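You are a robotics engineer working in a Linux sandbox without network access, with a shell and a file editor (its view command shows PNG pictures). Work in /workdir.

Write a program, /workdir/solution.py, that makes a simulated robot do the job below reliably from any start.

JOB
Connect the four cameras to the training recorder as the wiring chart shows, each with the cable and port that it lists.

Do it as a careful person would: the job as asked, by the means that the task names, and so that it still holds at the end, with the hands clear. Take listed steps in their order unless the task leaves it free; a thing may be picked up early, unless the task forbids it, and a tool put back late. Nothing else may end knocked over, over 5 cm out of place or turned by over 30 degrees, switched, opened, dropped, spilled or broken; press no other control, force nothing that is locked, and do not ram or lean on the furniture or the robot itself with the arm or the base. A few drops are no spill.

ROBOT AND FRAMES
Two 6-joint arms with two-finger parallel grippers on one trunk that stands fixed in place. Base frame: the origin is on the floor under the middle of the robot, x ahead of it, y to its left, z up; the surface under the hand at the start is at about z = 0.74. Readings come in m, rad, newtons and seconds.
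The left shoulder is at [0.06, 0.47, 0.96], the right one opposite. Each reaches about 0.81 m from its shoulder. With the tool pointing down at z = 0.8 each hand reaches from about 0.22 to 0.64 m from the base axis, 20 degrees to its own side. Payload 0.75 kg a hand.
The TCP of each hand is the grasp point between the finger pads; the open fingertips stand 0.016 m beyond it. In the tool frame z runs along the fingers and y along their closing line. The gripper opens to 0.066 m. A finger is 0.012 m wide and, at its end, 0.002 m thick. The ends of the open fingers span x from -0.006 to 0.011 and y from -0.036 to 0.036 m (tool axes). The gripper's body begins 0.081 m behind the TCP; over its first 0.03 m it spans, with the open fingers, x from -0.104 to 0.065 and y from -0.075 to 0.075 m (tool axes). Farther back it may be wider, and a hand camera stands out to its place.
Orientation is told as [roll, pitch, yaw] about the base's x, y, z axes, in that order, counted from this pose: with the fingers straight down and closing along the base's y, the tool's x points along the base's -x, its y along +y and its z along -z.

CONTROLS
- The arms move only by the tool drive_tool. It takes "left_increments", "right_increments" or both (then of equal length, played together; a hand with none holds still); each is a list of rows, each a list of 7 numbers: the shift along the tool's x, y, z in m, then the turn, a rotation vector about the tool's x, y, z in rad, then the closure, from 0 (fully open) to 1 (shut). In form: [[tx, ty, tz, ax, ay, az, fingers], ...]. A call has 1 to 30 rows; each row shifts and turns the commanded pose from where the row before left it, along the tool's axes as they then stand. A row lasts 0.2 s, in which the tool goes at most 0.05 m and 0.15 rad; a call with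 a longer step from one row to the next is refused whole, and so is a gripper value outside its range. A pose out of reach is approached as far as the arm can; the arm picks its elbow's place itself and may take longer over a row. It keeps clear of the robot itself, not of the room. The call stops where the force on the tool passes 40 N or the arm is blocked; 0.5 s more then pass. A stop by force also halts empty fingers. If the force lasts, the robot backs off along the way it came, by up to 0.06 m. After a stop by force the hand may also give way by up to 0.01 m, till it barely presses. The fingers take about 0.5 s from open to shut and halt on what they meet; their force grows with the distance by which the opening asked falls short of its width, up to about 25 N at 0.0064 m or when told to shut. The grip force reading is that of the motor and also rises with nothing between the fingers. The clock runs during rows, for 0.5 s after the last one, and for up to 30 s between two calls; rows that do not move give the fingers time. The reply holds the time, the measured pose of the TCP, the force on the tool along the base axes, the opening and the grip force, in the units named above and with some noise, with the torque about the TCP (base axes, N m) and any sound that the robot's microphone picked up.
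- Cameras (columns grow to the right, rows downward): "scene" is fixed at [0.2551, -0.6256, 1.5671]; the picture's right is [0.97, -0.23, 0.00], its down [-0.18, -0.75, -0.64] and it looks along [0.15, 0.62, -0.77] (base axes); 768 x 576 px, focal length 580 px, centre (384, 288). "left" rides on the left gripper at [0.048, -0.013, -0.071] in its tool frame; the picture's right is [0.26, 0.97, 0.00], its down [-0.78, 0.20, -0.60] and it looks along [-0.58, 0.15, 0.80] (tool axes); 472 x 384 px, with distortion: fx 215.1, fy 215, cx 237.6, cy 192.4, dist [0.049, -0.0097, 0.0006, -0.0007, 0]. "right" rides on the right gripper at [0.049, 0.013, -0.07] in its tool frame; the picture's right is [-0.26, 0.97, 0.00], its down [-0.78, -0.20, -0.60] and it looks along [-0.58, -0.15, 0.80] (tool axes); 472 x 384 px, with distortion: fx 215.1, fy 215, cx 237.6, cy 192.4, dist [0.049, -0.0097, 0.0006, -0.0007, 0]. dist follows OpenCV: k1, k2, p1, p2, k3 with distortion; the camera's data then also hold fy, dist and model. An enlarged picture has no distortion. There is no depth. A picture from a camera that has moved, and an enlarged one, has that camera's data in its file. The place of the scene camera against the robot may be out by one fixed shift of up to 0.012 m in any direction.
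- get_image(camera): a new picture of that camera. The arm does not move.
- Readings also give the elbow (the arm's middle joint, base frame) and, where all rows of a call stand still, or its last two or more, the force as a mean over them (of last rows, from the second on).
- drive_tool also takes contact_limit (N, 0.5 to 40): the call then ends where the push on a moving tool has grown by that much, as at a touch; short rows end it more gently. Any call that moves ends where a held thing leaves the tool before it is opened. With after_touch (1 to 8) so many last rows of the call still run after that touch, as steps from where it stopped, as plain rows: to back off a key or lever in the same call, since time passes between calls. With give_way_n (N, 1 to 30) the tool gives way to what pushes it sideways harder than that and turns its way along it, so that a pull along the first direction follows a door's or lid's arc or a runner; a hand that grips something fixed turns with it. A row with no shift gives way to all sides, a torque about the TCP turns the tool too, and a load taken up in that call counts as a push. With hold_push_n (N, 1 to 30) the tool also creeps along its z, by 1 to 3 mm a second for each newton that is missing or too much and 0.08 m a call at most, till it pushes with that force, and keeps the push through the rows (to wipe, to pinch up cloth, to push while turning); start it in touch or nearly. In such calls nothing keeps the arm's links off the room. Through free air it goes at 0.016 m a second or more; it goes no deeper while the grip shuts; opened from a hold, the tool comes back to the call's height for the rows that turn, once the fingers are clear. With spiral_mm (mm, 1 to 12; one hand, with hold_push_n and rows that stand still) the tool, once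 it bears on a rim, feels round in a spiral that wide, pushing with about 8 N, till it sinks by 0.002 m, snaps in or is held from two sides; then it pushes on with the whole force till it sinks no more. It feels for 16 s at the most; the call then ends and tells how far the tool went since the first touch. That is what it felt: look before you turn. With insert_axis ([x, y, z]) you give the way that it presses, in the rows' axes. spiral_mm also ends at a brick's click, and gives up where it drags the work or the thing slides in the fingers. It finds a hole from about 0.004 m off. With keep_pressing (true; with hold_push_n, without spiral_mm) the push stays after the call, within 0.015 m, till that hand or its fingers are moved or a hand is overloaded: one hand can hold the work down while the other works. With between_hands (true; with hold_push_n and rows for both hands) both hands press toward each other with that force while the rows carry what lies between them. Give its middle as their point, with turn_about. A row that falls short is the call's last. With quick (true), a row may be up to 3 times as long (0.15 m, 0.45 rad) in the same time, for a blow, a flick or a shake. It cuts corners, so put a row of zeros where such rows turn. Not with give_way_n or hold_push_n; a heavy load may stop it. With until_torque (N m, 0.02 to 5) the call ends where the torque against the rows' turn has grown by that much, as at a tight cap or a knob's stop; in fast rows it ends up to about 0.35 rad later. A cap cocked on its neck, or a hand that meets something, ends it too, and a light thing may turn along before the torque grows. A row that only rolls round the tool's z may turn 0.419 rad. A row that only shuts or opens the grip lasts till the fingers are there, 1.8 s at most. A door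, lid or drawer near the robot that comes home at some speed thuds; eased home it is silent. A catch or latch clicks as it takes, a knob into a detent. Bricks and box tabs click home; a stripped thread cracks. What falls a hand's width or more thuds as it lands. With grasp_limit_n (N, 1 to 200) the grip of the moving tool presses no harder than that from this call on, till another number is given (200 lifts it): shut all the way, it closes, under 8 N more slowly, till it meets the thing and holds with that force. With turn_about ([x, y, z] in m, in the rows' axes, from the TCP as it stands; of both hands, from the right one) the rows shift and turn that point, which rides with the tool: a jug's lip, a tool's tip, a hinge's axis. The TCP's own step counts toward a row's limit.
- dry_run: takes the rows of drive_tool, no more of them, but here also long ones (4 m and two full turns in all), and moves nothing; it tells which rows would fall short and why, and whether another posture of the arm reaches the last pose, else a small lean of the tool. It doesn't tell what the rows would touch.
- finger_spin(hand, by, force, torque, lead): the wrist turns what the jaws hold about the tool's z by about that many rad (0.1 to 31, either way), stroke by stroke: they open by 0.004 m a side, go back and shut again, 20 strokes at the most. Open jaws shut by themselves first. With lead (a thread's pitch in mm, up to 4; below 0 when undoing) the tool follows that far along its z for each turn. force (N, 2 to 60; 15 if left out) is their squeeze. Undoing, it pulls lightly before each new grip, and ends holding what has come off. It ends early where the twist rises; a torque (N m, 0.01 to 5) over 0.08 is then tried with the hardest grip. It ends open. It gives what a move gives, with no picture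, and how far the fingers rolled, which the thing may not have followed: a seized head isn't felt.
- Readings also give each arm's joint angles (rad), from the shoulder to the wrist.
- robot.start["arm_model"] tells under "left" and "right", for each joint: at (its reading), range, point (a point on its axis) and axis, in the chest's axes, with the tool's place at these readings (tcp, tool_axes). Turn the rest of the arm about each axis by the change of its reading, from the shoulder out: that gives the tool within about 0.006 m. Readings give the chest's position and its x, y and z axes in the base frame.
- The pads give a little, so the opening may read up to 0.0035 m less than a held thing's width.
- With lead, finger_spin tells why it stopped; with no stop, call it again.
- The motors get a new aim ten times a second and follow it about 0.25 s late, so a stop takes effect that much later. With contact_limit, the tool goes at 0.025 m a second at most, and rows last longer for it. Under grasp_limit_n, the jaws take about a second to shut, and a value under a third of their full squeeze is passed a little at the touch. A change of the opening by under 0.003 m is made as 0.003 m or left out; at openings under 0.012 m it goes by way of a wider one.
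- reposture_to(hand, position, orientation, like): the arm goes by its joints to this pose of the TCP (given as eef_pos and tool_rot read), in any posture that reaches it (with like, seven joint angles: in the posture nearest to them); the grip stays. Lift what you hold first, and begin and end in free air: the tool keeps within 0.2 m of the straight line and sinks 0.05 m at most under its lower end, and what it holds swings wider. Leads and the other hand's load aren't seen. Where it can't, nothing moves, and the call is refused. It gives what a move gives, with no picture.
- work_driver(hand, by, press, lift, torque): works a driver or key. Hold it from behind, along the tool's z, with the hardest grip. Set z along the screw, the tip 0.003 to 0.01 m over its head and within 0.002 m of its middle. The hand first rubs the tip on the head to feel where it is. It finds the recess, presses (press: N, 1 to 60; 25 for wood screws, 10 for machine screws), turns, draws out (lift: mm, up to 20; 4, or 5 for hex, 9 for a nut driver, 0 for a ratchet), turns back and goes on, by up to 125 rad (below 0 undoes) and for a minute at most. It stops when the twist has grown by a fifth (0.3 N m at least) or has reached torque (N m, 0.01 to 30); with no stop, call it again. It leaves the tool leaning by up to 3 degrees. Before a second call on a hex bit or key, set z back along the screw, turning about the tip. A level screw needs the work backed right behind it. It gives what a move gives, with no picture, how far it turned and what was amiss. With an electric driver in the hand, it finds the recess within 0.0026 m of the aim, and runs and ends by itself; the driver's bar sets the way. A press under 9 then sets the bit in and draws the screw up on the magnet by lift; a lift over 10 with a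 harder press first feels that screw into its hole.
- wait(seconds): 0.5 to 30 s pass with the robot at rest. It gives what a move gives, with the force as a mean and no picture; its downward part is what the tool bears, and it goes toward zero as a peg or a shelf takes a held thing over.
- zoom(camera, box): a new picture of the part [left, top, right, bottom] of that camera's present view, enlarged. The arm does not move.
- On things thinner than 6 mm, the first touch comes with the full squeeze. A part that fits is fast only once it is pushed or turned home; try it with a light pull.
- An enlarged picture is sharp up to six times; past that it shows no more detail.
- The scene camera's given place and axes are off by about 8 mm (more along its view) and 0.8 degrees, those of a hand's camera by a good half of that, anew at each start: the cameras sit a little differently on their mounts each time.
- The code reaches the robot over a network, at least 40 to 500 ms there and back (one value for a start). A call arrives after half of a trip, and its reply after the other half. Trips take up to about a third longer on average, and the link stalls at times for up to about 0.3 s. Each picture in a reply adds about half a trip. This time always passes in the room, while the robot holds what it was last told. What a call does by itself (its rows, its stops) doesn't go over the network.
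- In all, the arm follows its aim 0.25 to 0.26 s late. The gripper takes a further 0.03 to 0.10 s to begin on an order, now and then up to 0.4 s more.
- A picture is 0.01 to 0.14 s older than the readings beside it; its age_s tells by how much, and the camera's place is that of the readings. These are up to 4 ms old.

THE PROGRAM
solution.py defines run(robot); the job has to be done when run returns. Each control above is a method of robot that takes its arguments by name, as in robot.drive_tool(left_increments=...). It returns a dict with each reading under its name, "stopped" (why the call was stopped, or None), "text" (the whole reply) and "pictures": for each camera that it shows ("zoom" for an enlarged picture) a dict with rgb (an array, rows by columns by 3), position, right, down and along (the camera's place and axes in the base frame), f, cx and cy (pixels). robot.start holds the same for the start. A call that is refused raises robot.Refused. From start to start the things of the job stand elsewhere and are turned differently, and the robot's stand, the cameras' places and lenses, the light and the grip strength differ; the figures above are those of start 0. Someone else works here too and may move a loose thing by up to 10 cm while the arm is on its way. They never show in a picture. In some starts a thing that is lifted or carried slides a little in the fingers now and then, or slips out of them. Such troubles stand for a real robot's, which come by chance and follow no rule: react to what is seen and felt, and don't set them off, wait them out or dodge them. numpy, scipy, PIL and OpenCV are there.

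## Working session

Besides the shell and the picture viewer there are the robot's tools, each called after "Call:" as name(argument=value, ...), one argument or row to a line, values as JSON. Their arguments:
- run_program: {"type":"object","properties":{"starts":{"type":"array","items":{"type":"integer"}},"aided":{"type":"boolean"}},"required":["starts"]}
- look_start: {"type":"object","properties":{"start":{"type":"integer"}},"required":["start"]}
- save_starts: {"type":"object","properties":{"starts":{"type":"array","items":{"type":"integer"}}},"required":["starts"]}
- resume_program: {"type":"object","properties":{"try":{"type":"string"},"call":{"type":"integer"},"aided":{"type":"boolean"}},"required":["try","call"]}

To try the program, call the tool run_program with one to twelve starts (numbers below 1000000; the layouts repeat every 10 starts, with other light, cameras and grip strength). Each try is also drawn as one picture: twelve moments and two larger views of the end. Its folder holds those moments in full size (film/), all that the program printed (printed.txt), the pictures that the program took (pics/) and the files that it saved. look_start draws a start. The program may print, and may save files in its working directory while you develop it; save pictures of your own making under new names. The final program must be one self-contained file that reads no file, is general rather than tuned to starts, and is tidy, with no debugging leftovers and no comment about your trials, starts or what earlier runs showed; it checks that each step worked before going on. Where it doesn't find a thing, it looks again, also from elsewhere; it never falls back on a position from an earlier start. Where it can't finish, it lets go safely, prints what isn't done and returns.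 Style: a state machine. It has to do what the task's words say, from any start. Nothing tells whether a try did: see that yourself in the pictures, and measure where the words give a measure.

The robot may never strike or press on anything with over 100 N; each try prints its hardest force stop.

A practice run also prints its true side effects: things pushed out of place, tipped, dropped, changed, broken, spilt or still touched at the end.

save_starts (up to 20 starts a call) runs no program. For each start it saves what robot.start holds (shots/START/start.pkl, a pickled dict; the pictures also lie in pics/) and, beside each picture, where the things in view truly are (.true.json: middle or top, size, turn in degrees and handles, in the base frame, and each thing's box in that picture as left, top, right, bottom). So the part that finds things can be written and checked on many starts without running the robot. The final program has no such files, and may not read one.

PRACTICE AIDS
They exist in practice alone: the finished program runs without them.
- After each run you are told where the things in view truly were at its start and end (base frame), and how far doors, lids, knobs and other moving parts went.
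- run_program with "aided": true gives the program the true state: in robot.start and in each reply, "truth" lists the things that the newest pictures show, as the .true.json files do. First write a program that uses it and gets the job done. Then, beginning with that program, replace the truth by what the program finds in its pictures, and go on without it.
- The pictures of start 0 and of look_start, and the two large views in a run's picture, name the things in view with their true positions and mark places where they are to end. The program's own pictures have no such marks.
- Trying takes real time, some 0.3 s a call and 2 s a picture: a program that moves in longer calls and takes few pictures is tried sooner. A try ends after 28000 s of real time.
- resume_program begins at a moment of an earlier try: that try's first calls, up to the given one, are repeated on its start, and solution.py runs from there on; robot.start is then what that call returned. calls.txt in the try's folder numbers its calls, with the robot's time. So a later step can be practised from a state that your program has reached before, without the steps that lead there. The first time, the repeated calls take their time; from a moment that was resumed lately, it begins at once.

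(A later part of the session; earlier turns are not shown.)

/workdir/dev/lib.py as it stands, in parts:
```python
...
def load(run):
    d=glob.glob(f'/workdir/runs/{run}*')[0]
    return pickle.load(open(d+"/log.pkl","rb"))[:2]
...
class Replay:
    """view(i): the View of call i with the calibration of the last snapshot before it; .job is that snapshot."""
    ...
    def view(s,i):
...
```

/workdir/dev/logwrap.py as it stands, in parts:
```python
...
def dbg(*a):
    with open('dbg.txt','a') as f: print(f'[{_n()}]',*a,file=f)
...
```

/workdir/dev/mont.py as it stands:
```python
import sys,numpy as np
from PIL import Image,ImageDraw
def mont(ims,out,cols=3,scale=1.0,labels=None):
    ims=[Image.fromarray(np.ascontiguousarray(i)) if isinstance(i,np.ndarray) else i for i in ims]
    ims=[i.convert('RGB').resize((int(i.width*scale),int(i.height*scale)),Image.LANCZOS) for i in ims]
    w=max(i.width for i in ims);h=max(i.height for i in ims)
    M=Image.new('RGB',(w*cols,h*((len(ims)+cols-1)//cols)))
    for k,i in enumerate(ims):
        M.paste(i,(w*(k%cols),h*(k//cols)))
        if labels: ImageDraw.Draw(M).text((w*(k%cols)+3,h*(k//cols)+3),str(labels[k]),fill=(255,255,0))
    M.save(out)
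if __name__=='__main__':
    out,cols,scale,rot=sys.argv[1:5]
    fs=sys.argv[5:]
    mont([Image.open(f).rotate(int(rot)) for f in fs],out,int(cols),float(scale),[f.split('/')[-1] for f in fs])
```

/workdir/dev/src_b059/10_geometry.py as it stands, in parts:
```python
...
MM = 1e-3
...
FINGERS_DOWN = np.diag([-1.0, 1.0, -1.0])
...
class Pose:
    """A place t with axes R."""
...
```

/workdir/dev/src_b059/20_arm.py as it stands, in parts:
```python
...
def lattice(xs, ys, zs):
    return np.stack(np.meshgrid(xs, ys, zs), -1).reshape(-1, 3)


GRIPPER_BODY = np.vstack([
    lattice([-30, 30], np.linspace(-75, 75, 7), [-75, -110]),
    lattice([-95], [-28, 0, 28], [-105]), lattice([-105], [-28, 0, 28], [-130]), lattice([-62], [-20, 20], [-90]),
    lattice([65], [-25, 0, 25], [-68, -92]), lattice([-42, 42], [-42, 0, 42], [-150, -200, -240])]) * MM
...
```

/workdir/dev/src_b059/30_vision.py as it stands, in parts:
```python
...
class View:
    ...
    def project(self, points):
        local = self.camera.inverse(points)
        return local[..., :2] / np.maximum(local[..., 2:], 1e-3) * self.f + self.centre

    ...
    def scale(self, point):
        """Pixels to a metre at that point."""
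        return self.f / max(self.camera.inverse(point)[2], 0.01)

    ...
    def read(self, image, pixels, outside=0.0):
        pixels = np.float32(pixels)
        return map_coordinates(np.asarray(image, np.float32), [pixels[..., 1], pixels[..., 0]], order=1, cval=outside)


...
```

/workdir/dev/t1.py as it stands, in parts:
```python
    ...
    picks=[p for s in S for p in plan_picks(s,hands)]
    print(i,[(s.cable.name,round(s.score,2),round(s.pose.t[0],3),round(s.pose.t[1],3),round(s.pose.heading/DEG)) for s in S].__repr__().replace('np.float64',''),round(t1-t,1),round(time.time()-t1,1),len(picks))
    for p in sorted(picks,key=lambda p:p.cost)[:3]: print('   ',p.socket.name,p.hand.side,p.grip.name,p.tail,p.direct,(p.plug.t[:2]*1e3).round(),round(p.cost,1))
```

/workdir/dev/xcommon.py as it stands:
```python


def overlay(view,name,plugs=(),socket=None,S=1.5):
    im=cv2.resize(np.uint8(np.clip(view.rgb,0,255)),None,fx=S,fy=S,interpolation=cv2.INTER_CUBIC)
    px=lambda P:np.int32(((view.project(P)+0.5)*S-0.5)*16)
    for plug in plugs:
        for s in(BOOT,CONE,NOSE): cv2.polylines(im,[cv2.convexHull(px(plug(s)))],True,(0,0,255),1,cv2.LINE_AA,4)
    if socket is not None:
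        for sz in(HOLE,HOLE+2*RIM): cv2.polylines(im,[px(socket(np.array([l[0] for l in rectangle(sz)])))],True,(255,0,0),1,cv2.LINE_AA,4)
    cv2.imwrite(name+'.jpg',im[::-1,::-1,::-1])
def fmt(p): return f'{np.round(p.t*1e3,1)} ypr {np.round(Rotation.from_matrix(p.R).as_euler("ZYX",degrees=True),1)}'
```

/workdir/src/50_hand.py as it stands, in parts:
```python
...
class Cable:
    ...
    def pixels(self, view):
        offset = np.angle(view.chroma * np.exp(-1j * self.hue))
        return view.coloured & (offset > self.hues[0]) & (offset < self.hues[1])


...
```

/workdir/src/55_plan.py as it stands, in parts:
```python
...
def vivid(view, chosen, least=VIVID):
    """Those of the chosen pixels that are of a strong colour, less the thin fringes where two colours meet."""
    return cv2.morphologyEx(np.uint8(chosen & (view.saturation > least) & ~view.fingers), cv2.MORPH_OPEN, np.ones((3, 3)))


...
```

View /tmp/m.png

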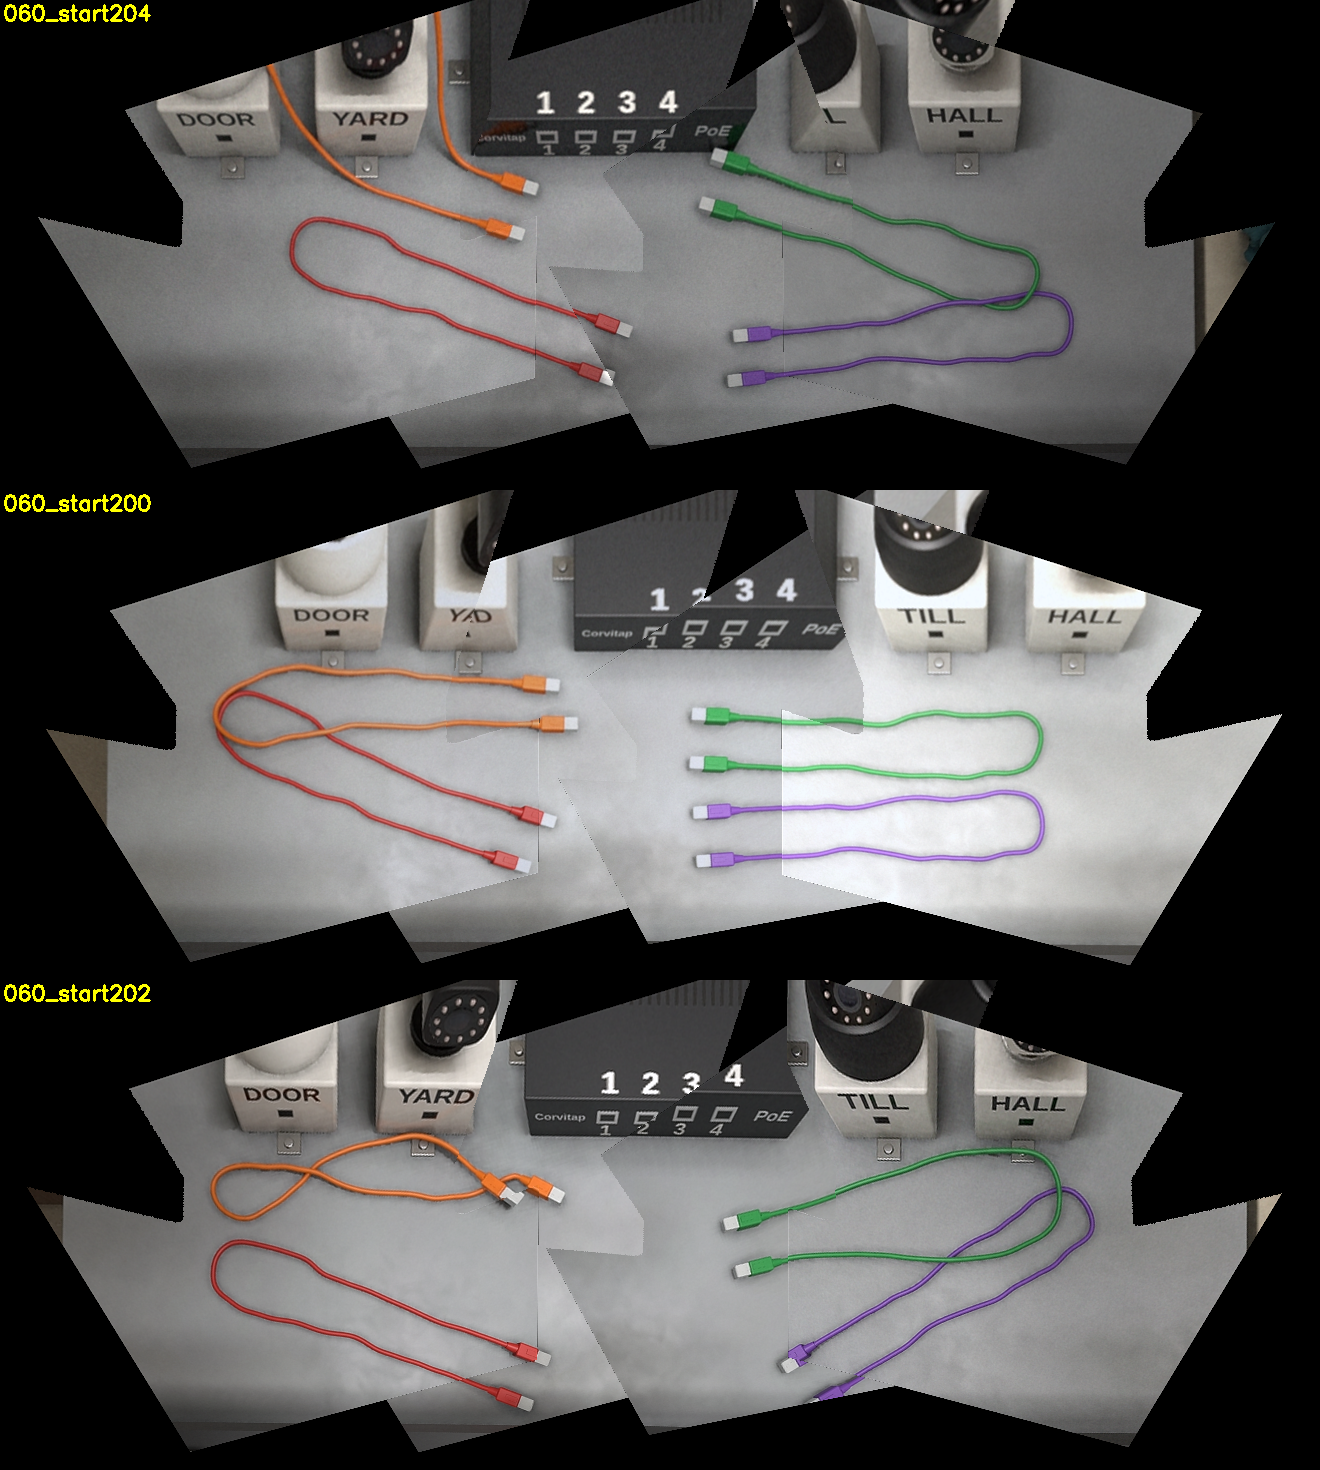

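```bash
cd /workdir && cat > dev/shorts.py <<'E'
exec(open('/workdir/dev/lib.py').read())
FING=np.vstack([lattice([-2-0.331*up,8+0.209*up],[-36-0.43*up,36+0.43*up],[16-up])*MM for up in range(0,64,3)])
def beam(P): return np.hypot(np.maximum(0,P[:,0]-.165),np.maximum(0,np.abs(P[:,2]-.825)-.065)).min()
ok=[];bad=[]
for d in sorted(glob.glob('/workdir/runs/059*')+glob.glob('/workdir/runs/060*')+glob.glob('/workdir/runs/055*')):
    try: start,log,_=pickle.load(open(d+'/log.pkl','rb'))
    except Exception as e: continue
    for i,e in enumerate(log):
        if e[0]!='drive_tool' or e[1]: continue
        side=[k for k in e[2] if k.endswith('increments')][0].split('_')[0]; r=e[3]
        T=Pose(r[side+'_eef_pos'],Rotation.from_euler('xyz',r[side+'_tool_rot']).as_matrix()@FINGERS_DOWN)
        f,b=beam(T(FING)),beam(T(GRIPPER_BODY))
        short=any(w in r['text'] for w in('out of reach','now the measured')) and not r['stopped']
        if min(f,b)<0.035: (bad if short else ok).append((round(f*1e3,1),round(b*1e3,1),d[-12:],i+1,round(T.t[2]*1e3)))
print('short',len(bad)); print(sorted((f,b,z) for f,b,_,_,z in bad))
print('ok fingers',sorted(x[0] for x in ok)[:60]); print('ok body',sorted(x[1] for x in ok)[:60])
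E
python3 dev/shorts.py 2>&1 | sed 's/np.float64//g' | cut -c1-2500
```

```text
Traceback (most recent call last):
  File "/workdir/dev/shorts.py", line 13, in <module>
    short=any(w in r['text'] for w in('out of reach','now the measured')) and not r['stopped']
          ~~~^^^^^^^^^^^^^^^^^^^^^^^^^^^^^^^^^^^^^^^^^^^^^^^^^^^^^^^^^^^^
  File "/workdir/dev/shorts.py", line 13, in <genexpr>
    short=any(w in r['text'] for w in('out of reach','now the measured')) and not r['stopped']
                   ~^^^^^^^^
KeyError: 'text'
```

```bash
cd /workdir && cat dev/logwrap.py; grep -h -B1 -A1 'out of reach' runs/060_start219/dbg.txt | cut -c1-400 | head -8
```

```text
# ---- development wrapper
import pickle as _pk, time as _tm, io as _io, glob as _gl, copy as _cp, os as _os
np.set_printoptions(precision=3,suppress=True,linewidth=250,legacy='1.25')
class _Log:
    def __init__(s,r): s.r=r; s.start=r.start; s.Refused=r.Refused; s.log=[]; s.base=0; s.snaps={}
    def __getattr__(s,n):
        if n.startswith('__'): raise AttributeError(n)
        f=getattr(s.r,n)
        def g(**k):
            try: o=f(**k)
            except s.Refused as e:
                dbg('REFUSED',n,e); raise
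            q={a:b for a,b in o.items() if a not in('pictures','text')}
            q['pictures']={c:{**p,'rgb':cv2.imencode('.png',p['rgb'])[1].tobytes()} for c,p in o.get('pictures',{}).items()}
            s.log.append((n,'',k,q))
            if o.get('stopped'): dbg('   [stopped]',o['stopped'][:150])
            for l in o.get('text','').split('\n'):
                if any(w in l for w in('sound','heard','click','thud','microphone','short','reach')) or (n=='drive_tool' and l.strip() and not l.startswith(('left','right','chest','time_s','stops so far','stopped in'))): dbg('   [text]',l[:200])
            return o
        return g
_LOG=None
def _n(): return _LOG.base+len(_LOG.log) if _LOG else 0
def dbg(*a):
    with open('dbg.txt','a') as f: print(f'[{_n()}]',*a,file=f)
def say(*a): dbg('##',*a)
def shot(view,name,*plugs,socket=None):
    _os.makedirs('v',exist_ok=True); overlay(view,f'v/{_n():04d}_{name}',plugs,socket)
def checkpoint(job,state):
    dbg('--',state.__name__,'t',round(job.hand.readings['time_s']),'cpu',round(_tm.process_time()))
    if state.__name__ in('survey','inspect'):
        keep=job.views,job.pick; job.views,job.pick=[],None
        for h in job.hands: h.robot=None
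        rd=job.hand.readings; rd.pop('pictures',None)
        _LOG.snaps[_n()]=(state.__name__,_flat(job))
        for h in job.hands: h.robot=_LOG
        job.views,job.pick=keep
class _P(_pk.Pickler):
    def persistent_id(s,o): return o.__name__ if isinstance(o,type) and o.__name__ in globals() and globals()[o.__name__] is o and o.__module__==Job.__module__ else None
    def reducer_override(s,o):
        if type(o).__module__==Job.__module__ and not isinstance(o,type): return (object.__new__,(type(o),),o.__dict__)
        return NotImplemented
class _U(_pk.Unpickler):
    def persistent_load(s,n): return globals()[n]
def _flat(o):
    b=_io.BytesIO(); _P(b).dump(o); return b.getvalue()
_run=run
def run(robot):
    global _LOG
    _LOG=r=_Log(robot)
    try:
        if 'RESUME' in globals():
            for RES in RESUME:
                start,log,snaps=_pk.load(open(_gl.glob(f'/workdir/runs/{RES[0]}*')[0]+'/log.pkl','rb'))
                if abs(_U(_io.BytesIO(snaps[RES[1]][1])).load().hand.readings['time_s']-robot.start['time_s'])<1.5: break
            else: raise SystemExit('no snapshot')
            r.start=start; r.base=RES[1]; name,flat=snaps[RES[1]]
            job=Job(r); old=_U(_io.BytesIO(flat)).load(); job.__dict__.update(old.__dict__)
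            for h in job.hands:
                h.robot=r
                if isinstance(h.offset,np.ndarray): h.offset=Pose(h.offset)
            state=getattr(job,name)
            if 'resumed' in globals(): state=resumed(job) or None
            while state:
                checkpoint(job,state); state=state()
        else: _run(r)
    finally: _pk.dump((r.start,r.log,r.snaps),open('log.pkl','wb'))
[268] ## tug the red cable's recorder port left 1 (8, 0, -36) [0.205 0.2  ] [206.2 231.8 745.5] ypr [-92.   0.   0.] 145.3
[269]    [text] left hand out of reach, approached as far as the arm can: row 15 (row 15: the arm would meet the robot's body; short by 0.02 m and 0.122 rad)
[269] -- let_go t 484 cpu 28
--
[283] ## tug the red cable's recorder port left 3 (8, 0, -36) [0.203 0.197] [204.4 249.1 745.5] ypr [-92.   0.   0.] 146.8
[284]    [text] left hand out of reach, approached as far as the arm can: row 16 (row 16: the arm would meet the robot's body; short by 0.013 m and 0.07 rad)
[284] -- let_go t 514 cpu 34
--
```

```bash
cd /workdir && python3 - <<'E'
s=open('dev/shorts.py').read()
s=s.replace("    for i,e in enumerate(log):","    S={int(l[1:l.index(']')]) for l in open(d+'/dbg.txt') if 'out of reach' in l and 'body' in l}\n    for i,e in enumerate(log):")
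s=s.replace("short=any(w in r['text'] for w in('out of reach','now the measured')) and not r['stopped']","short=i+1 in S")
open('dev/shorts.py','w').write(s)
E
python3 dev/shorts.py 2>&1 | sed 's/np.float64//g; s/[()]//g' | cut -c1-2500
```

```text
short 31
[2.6, 50.4, 834, 3.9, 46.2, 829, 8.6, 50.0, 829, 9.1, 47.7, 830, 9.3, 53.1, 828, 11.1, 17.1, 775, 11.3, 30.8, 776, 11.5, 29.6, 781, 12.5, 23.2, 806, 12.7, 50.4, 831, 12.8, 31.3, 819, 12.9, 29.3, 816, 13.0, 30.3, 818, 13.4, 30.4, 818, 13.5, 30.5, 818, 13.5, 30.5, 818, 13.5, 30.6, 818, 13.5, 30.6, 818, 13.5, 36.2, 816, 13.6, 19.2, 775, 13.7, 34.0, 825, 14.0, 36.4, 819, 14.2, 24.7, 777, 14.2, 38.7, 818, 14.4, 24.7, 778, 14.4, 32.3, 813, 14.6, 24.3, 777, 14.6, 32.6, 789, 14.6, 38.0, 814, 14.8, 26.2, 777, 15.3, 26.5, 781]
ok fingers [0.0, 4.3, 4.8, 7.2, 9.1, 9.4, 9.4, 9.7, 10.0, 10.1, 10.4, 10.6, 11.1, 11.3, 11.5, 11.5, 12.1, 12.4, 12.5, 12.6, 12.6, 13.1, 13.1, 13.1, 13.2, 13.2, 13.4, 13.4, 13.4, 13.5, 13.5, 13.5, 13.6, 13.7, 13.8, 13.8, 13.9, 14.1, 14.1, 14.2, 14.3, 14.5, 14.6, 14.7, 14.7, 14.8, 14.8, 14.8, 15.0, 15.0, 15.2, 15.3, 15.4, 15.5, 15.6, 15.7, 15.8, 15.8, 16.0, 16.2]
ok body [4.7, 7.0, 7.7, 7.9, 7.9, 8.5, 8.5, 8.6, 9.1, 9.2, 9.2, 9.3, 9.4, 9.6, 9.7, 9.9, 10.1, 10.1, 10.2, 10.3, 10.6, 10.8, 10.8, 10.8, 11.0, 11.1, 11.1, 11.2, 11.2, 11.3, 11.4, 11.5, 11.5, 11.6, 11.7, 11.7, 11.8, 11.9, 11.9, 12.0, 12.0, 12.0, 12.1, 12.1, 12.2, 12.4, 12.4, 12.5, 12.5, 12.7, 12.7, 12.7, 12.8, 12.8, 12.8, 12.8, 12.9, 12.9, 13.0, 13.0]
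```

```bash
cd /workdir && cat >> dev/shorts.py <<'E'
E
cat > dev/shorts2.py <<'E'
exec(open('/workdir/dev/lib.py').read())
import os
if not os.path.exists('/tmp/sh.pkl'):
    D=[]
    for d in sorted(glob.glob('/workdir/runs/059*')+glob.glob('/workdir/runs/060*')+glob.glob('/workdir/runs/055*')+glob.glob('/workdir/runs/050*')):
        try: start,log,_=pickle.load(open(d+'/log.pkl','rb'))
        except Exception as e: continue
        S={int(l[1:l.index(']')]):l for l in open(d+'/dbg.txt') if 'out of reach' in l and 'body' in l}
        prev={}
        for i,e in enumerate(log):
            if e[0]!='drive_tool' or e[1]: continue
            k=[k for k in e[2] if k.endswith('increments')][0]; side=k.split('_')[0]; r=e[3]
            if np.abs(np.array(e[2][k])[:,:6]).max()<1e-4: continue
            if r[side+'_eef_pos'][0]<0.28 and r[side+'_eef_pos'][2]<0.93 and not r['stopped']: D.append((i+1 in S,r[side+'_eef_pos'],r[side+'_tool_rot'],d[-12:],i+1,r[side+'_width'],S.get(i+1,'')[-35:].strip()))
    pickle.dump(D,open('/tmp/sh.pkl','wb'))
D=pickle.load(open('/tmp/sh.pkl','rb'))
T=[Pose(d[1],Rotation.from_euler('xyz',d[2]).as_matrix()@FINGERS_DOWN) for d in D]
F=np.vstack([lattice([-2-0.331*up,8+0.209*up],[-36-0.43*up,36+0.43*up],[16-up])*MM for up in range(0,64,3)])
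def beam(P): return np.hypot(np.maximum(0,P[:,0]-.165),np.maximum(0,np.abs(P[:,2]-.825)-.065))
rows=[]
for d,t in zip(D,T):
    b=beam(t(F)); k=b.argmin()
    if d[0] or b[k]<0.0125: rows.append((d[0],round(b[k]*1e3,1),np.round(F[k]*1e3).astype(int).tolist(),round(t(F[k])[2]*1e3),round(beam(t(GRIPPER_BODY)).min()*1e3),d[3][-3:],d[4],round(d[5]*1e3),d[6]))
for r in sorted(rows,key=lambda r:r[:2]): print(*r)
E
python3 dev/shorts2.py | cut -c1-110
```

```text
False 0.0 [-2, -36, 16] 853 58 219 285 66 
False 4.3 [8, 36, 16] 854 51 193 423 66 
False 4.8 [8, 36, 16] 849 47 193 414 66 
False 6.6 [-2, -36, 16] 853 62 142 392 66 
False 7.2 [-2, 36, 16] 849 62 173 442 66 
False 8.8 [8, -36, 16] 851 51 142 385 66 
False 9.1 [-2, 36, 16] 780 29 206 469 33 
False 9.4 [8, -36, 16] 836 47 142 378 66 
False 9.4 [8, -36, 16] 833 47 219 270 66 
False 9.7 [-2, 36, 16] 785 16 200 417 35 
False 10.0 [-2, 36, 16] 805 29 206 454 33 
False 10.1 [8, 36, 16] 859 60 183 548 66 
False 10.4 [8, -36, 16] 837 50 209 307 66 
False 10.6 [21, 63, -47] 830 8 179 782 24 
False 11.1 [8, -36, 16] 877 83 219 286 66 
False 11.5 [-2, 36, 16] 802 30 179 820 40 
False 11.5 [-2, -36, 16] 789 22 181 1468 33 
False 12.1 [8, 36, 16] 825 38 183 492 24 
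False 12.4 [8, 36, 16] 828 40 183 469 66 
True 2.6 [8, -36, 16] 840 50 219 284 66 dy; short by 0.013 m and 0.07 rad)
True 3.9 [8, 36, 16] 838 46 193 422 66 ody; short by 0.016 m and 0.0 rad)
True 8.3 [-2, -36, 16] 836 47 142 391 66 dy; short by 0.01 m and 0.105 rad)
True 8.6 [8, 36, 16] 841 50 183 547 66 y; short by 0.016 m and 0.052 rad)
True 9.1 [8, 36, 16] 837 48 193 413 66 y; short by 0.019 m and 0.035 rad)
True 9.3 [-2, 36, 16] 836 53 173 441 66 y; short by 0.019 m and 0.052 rad)
True 9.9 [8, -36, 16] 834 44 142 384 66 dy; short by 0.01 m and 0.087 rad)
True 11.1 [-2, 36, 16] 770 17 200 430 50 ody; short by 0.006 m and 0.0 rad)
True 11.3 [-2, 36, 16] 772 31 206 468 33 y; short by 0.003 m and 0.017 rad)
True 11.5 [-2, 36, 16] 777 30 206 453 33 dy; short by 0.01 m and 0.017 rad)
True 11.7 [8, -36, 16] 826 40 142 377 66 dy; short by 0.01 m and 0.035 rad)
True 12.5 [8, 36, 16] 804 23 183 489 20 y; short by 0.013 m and 0.087 rad)
True 12.7 [8, -36, 16] 836 50 219 299 66 dy; short by 0.011 m and 0.07 rad)
True 12.8 [8, 36, 16] 816 31 183 468 66 y; short by 0.007 m and 0.017 rad)
True 12.9 [8, 36, 16] 813 29 183 519 66 ody; short by 0.006 m and 0.0 rad)
True 13.0 [8, 36, 16] 814 30 183 575 66 y; short by 0.009 m and 0.017 rad)
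True 13.4 [8, 36, 16] 814 30 183 576 66 y; short by 0.013 m and 0.035 rad)
True 13.5 [8, 36, 16] 815 31 183 577 66 y; short by 0.016 m and 0.035 rad)
True 13.5 [8, 36, 16] 815 31 183 578 66 y; short by 0.018 m and 0.035 rad)
True 13.5 [8, 36, 16] 815 30 183 579 66 y; short by 0.018 m and 0.035 rad)
True 13.5 [8, 36, 16] 815 31 183 580 66 y; short by 0.017 m and 0.052 rad)
True 13.5 [8, -36, 16] 820 36 209 313 66 dy; short by 0.011 m and 0.07 rad)
True 13.6 [-2, 36, 16] 770 19 200 416 47 ody; short by 0.009 m and 0.0 rad)
True 13.7 [8, 36, 16] 821 34 183 475 66 y; short by 0.022 m and 0.105 rad)
True 14.0 [8, -36, 16] 823 36 181 1348 66 y; short by 0.008 m and 0.035 rad)
True 14.2 [-2, -36, 16] 773 25 181 1467 48 ody; short by 0.012 m and 0.0 rad)
True 14.2 [8, -36, 16] 823 39 209 306 66 y; short by 0.008 m and 0.035 rad)
True 14.4 [8, -36, 16] 817 32 181 1355 66 y; short by 0.011 m and 0.052 rad)
True 14.4 [-2, -36, 16] 773 25 181 1407 53 ody; short by 0.011 m and 0.0 rad)
True 14.6 [-2, 36, 16] 786 33 179 819 40 ody; short by 0.006 m and 0.0 rad)
True 14.6 [-2, -36, 16] 773 24 181 1437 51 ody; short by 0.012 m and 0.0 rad)
True 14.6 [8, -36, 16] 819 38 219 269 66 dy; short by 0.02 m and 0.122 rad)
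True 14.8 [-2, -36, 16] 776 26 209 454 51 ody; short by 0.011 m and 0.0 rad)
True 15.3 [-2, -36, 16] 780 27 209 442 53 ody; short by 0.003 m and 0.0 rad)
True 25.9 [21, -63, -47] 795 15 147 419 25 y; short by 0.013 m and 0.035 rad)
True 26.3 [21, -63, -47] 795 15 147 426 24 y; short by 0.011 m and 0.035 rad)
True 26.4 [21, -63, -47] 795 15 147 427 24 y; short by 0.016 m and 0.035 rad)
True 26.5 [21, -63, -47] 796 15 147 418 25 y; short by 0.009 m and 0.017 rad)
True 27.6 [21, -63, -47] 800 16 153 467 20 y; short by 0.011 m and 0.017 rad)
True 27.6 [21, -63, -47] 800 16 153 468 20 y; short by 0.004 m and 0.017 rad)
True 27.7 [21, -63, -47] 800 16 153 472 24 y; short by 0.017 m and 0.017 rad)
True 27.8 [21, -63, -47] 800 16 153 464 28 y; short by 0.015 m and 0.017 rad)
True 27.8 [21, -63, -47] 800 16 153 465 28 y; short by 0.018 m and 0.035 rad)
True 27.8 [21, -63, -47] 800 17 153 490 20 y; short by 0.009 m and 0.017 rad)
True 27.9 [21, -63, -47] 800 17 153 463 28 y; short by 0.004 m and 0.017 rad)
True 27.9 [21, -63, -47] 799 17 153 488 29 y; short by 0.013 m and 0.017 rad)
True 28.0 [21, -63, -47] 799 17 153 487 29 ody; short by 0.005 m and 0.0 rad)
True 28.4 [21, -63, -47] 797 17 147 421 15 y; short by 0.007 m and 0.035 rad)
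True 28.4 [21, -63, -47] 797 17 147 423 14 y; short by 0.011 m and 0.035 rad)
```

```bash
cd /workdir && for d in runs/060_start2* runs/059_start18{1,3,4,9} runs/059_start19*; do echo "$(basename $d): $(grep -h '] over' $d/dbg.txt | sed 's/.*over //' | tr '\n' ';')"; done; sed -n 1,30p src/10_geometry.py; grep -n "lane_of" -A4 dev/src_b059/55_plan.py | head
```

```text
060_start200: orange red [0.384 0.44 ] 11;orange red [0.378 0.335] 8;
060_start201: purple green [ 0.306 -0.315] 11;green purple [ 0.29 -0.28] 18;
060_start202: green purple [ 0.409 -0.398] 8;green purple [ 0.34  -0.287] 12;
060_start203: purple green [ 0.274 -0.276] 24;green purple [ 0.275 -0.343] 11;orange red [0.299 0.298] 9;red orange [0.254 0.37 ] 6;
060_start204: green purple [ 0.326 -0.369] 10;
060_start205: 
060_start206: orange red [0.29  0.203] 9;orange red [0.306 0.18 ] 43;orange red [0.305 0.185] 55;orange red [0.343 0.308] 8;orange red [0.327 0.161] 9;orange red [0.366 0.25 ] 9;
060_start207: 
060_start208: 
060_start209: orange red [0.253 0.348] 9;red orange [0.264 0.416] 7;
060_start211: purple green [ 0.308 -0.319] 12;green purple [ 0.292 -0.285] 19;
060_start219: orange red [0.256 0.348] 9;red orange [0.267 0.415] 7;
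059_start181: purple green [ 0.309 -0.313] 10;green purple [ 0.292 -0.278] 18;
059_start183: purple green [ 0.273 -0.276] 25;green purple [ 0.275 -0.342] 11;orange red [0.302 0.3  ] 9;red orange [0.255 0.371] 7;
059_start184: green purple [ 0.325 -0.37 ] 10;purple green [ 0.316 -0.312] 38;
059_start189: orange red [0.254 0.348] 8;red orange [0.265 0.416] 6;
059_start193: purple green [ 0.273 -0.275] 23;green purple [ 0.274 -0.341] 11;orange red [0.299 0.297] 9;red orange [0.253 0.368] 7;
059_start199: orange red [0.253 0.348] 9;red orange [0.264 0.415] 7;
"""Wire the cameras to the recorder as the wall chart shows."""
from itertools import combinations, islice, permutations, product, takewhile

import cv2
import numpy as np
from scipy.linalg import block_diag
from scipy.ndimage import gaussian_filter1d, map_coordinates
from scipy.sparse.csgraph import dijkstra, minimum_spanning_tree
from scipy.spatial import cKDTree
from scipy.spatial.transform import Rotation

MM = 1e-3
DEG = np.pi / 180
X, Y, Z = np.eye(3)
TABLE_Z = 0.74
FINGERS_DOWN = np.diag([-1.0, 1.0, -1.0])


# ---------------------------------------------------------------- geometry

def turn(vector):
    return cv2.Rodrigues(np.asarray(vector, float))[0]


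def turn_vector(matrix):
    return Rotation.from_matrix(matrix).as_rotvec()


def unit(vectors):
    return vectors / (np.linalg.norm(vectors, axis=-1, keepdims=True) + 1e-12)
187:def lane_of(views, cable, middle):
188-    """How far ahead the cable lies near the middle of the bench."""
189-    points = np.vstack([middle] + [bench_points(view, cable.pixels(view)) for view in views])
190-    return np.median(points[np.abs(points[:, 1]) < 0.27, 0])
191-
```

```bash
cd /workdir && cp -r src dev/src_b060 && cat > dev/cr.py <<'E'
exec(open('/workdir/dev/lib.py').read())
out=[]
for run,p in (('060_start204',(.32,-.33)),('059_start184',(.32,-.33)),('055_start164',(.32,-.33)),('060_start201',(.3,-.3)),('060_start203',(.275,-.3)),('060_start206',(.31,.22))):
    R=Replay(run); n=[n for n,t in R.lines if t.startswith('## order')]
    if not n: continue
    z=[i+1 for i,e in enumerate(R.log) if e[0]=='zoom']
    v=R.view([i for i in z if i<=n[0]][-2 if p[1]<0 else -1]); c=v.project(np.array([*p,.745])).astype(int)
    print(run,v.rgb.shape,v.scale(np.array([*p,.745])))
    im=np.uint8(np.clip(v.rgb,0,255)); lab=np.zeros_like(im)
    for cb in R.job.cables: lab[vivid(v,cb.pixels(v))>0]={'red':(255,0,0),'orange':(255,160,0),'green':(0,200,0),'purple':(160,0,255)}[cb.name]
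    out.append(np.hstack([cv2.resize(cv2.getRectSubPix(a,(150,70),(float(c[0]),float(c[1]))),None,fx=4,fy=4,interpolation=cv2.INTER_NEAREST)[::-1,::-1] for a in(im,lab)]))
cv2.imwrite('/tmp/m.png',np.vstack(out)[...,::-1])
E
python3 dev/cr.py
```

```text
060_start204 (383, 472, 3) 1108.828056694689
059_start184 (383, 472, 3) 1127.817326107204
055_start164 (383, 472, 3) 1102.002917429694
060_start201 (383, 472, 3) 1123.9989280299867
060_start203 (383, 472, 3) 1147.9955565522866
060_start206 (383, 472, 3) 1224.6023930732022
```

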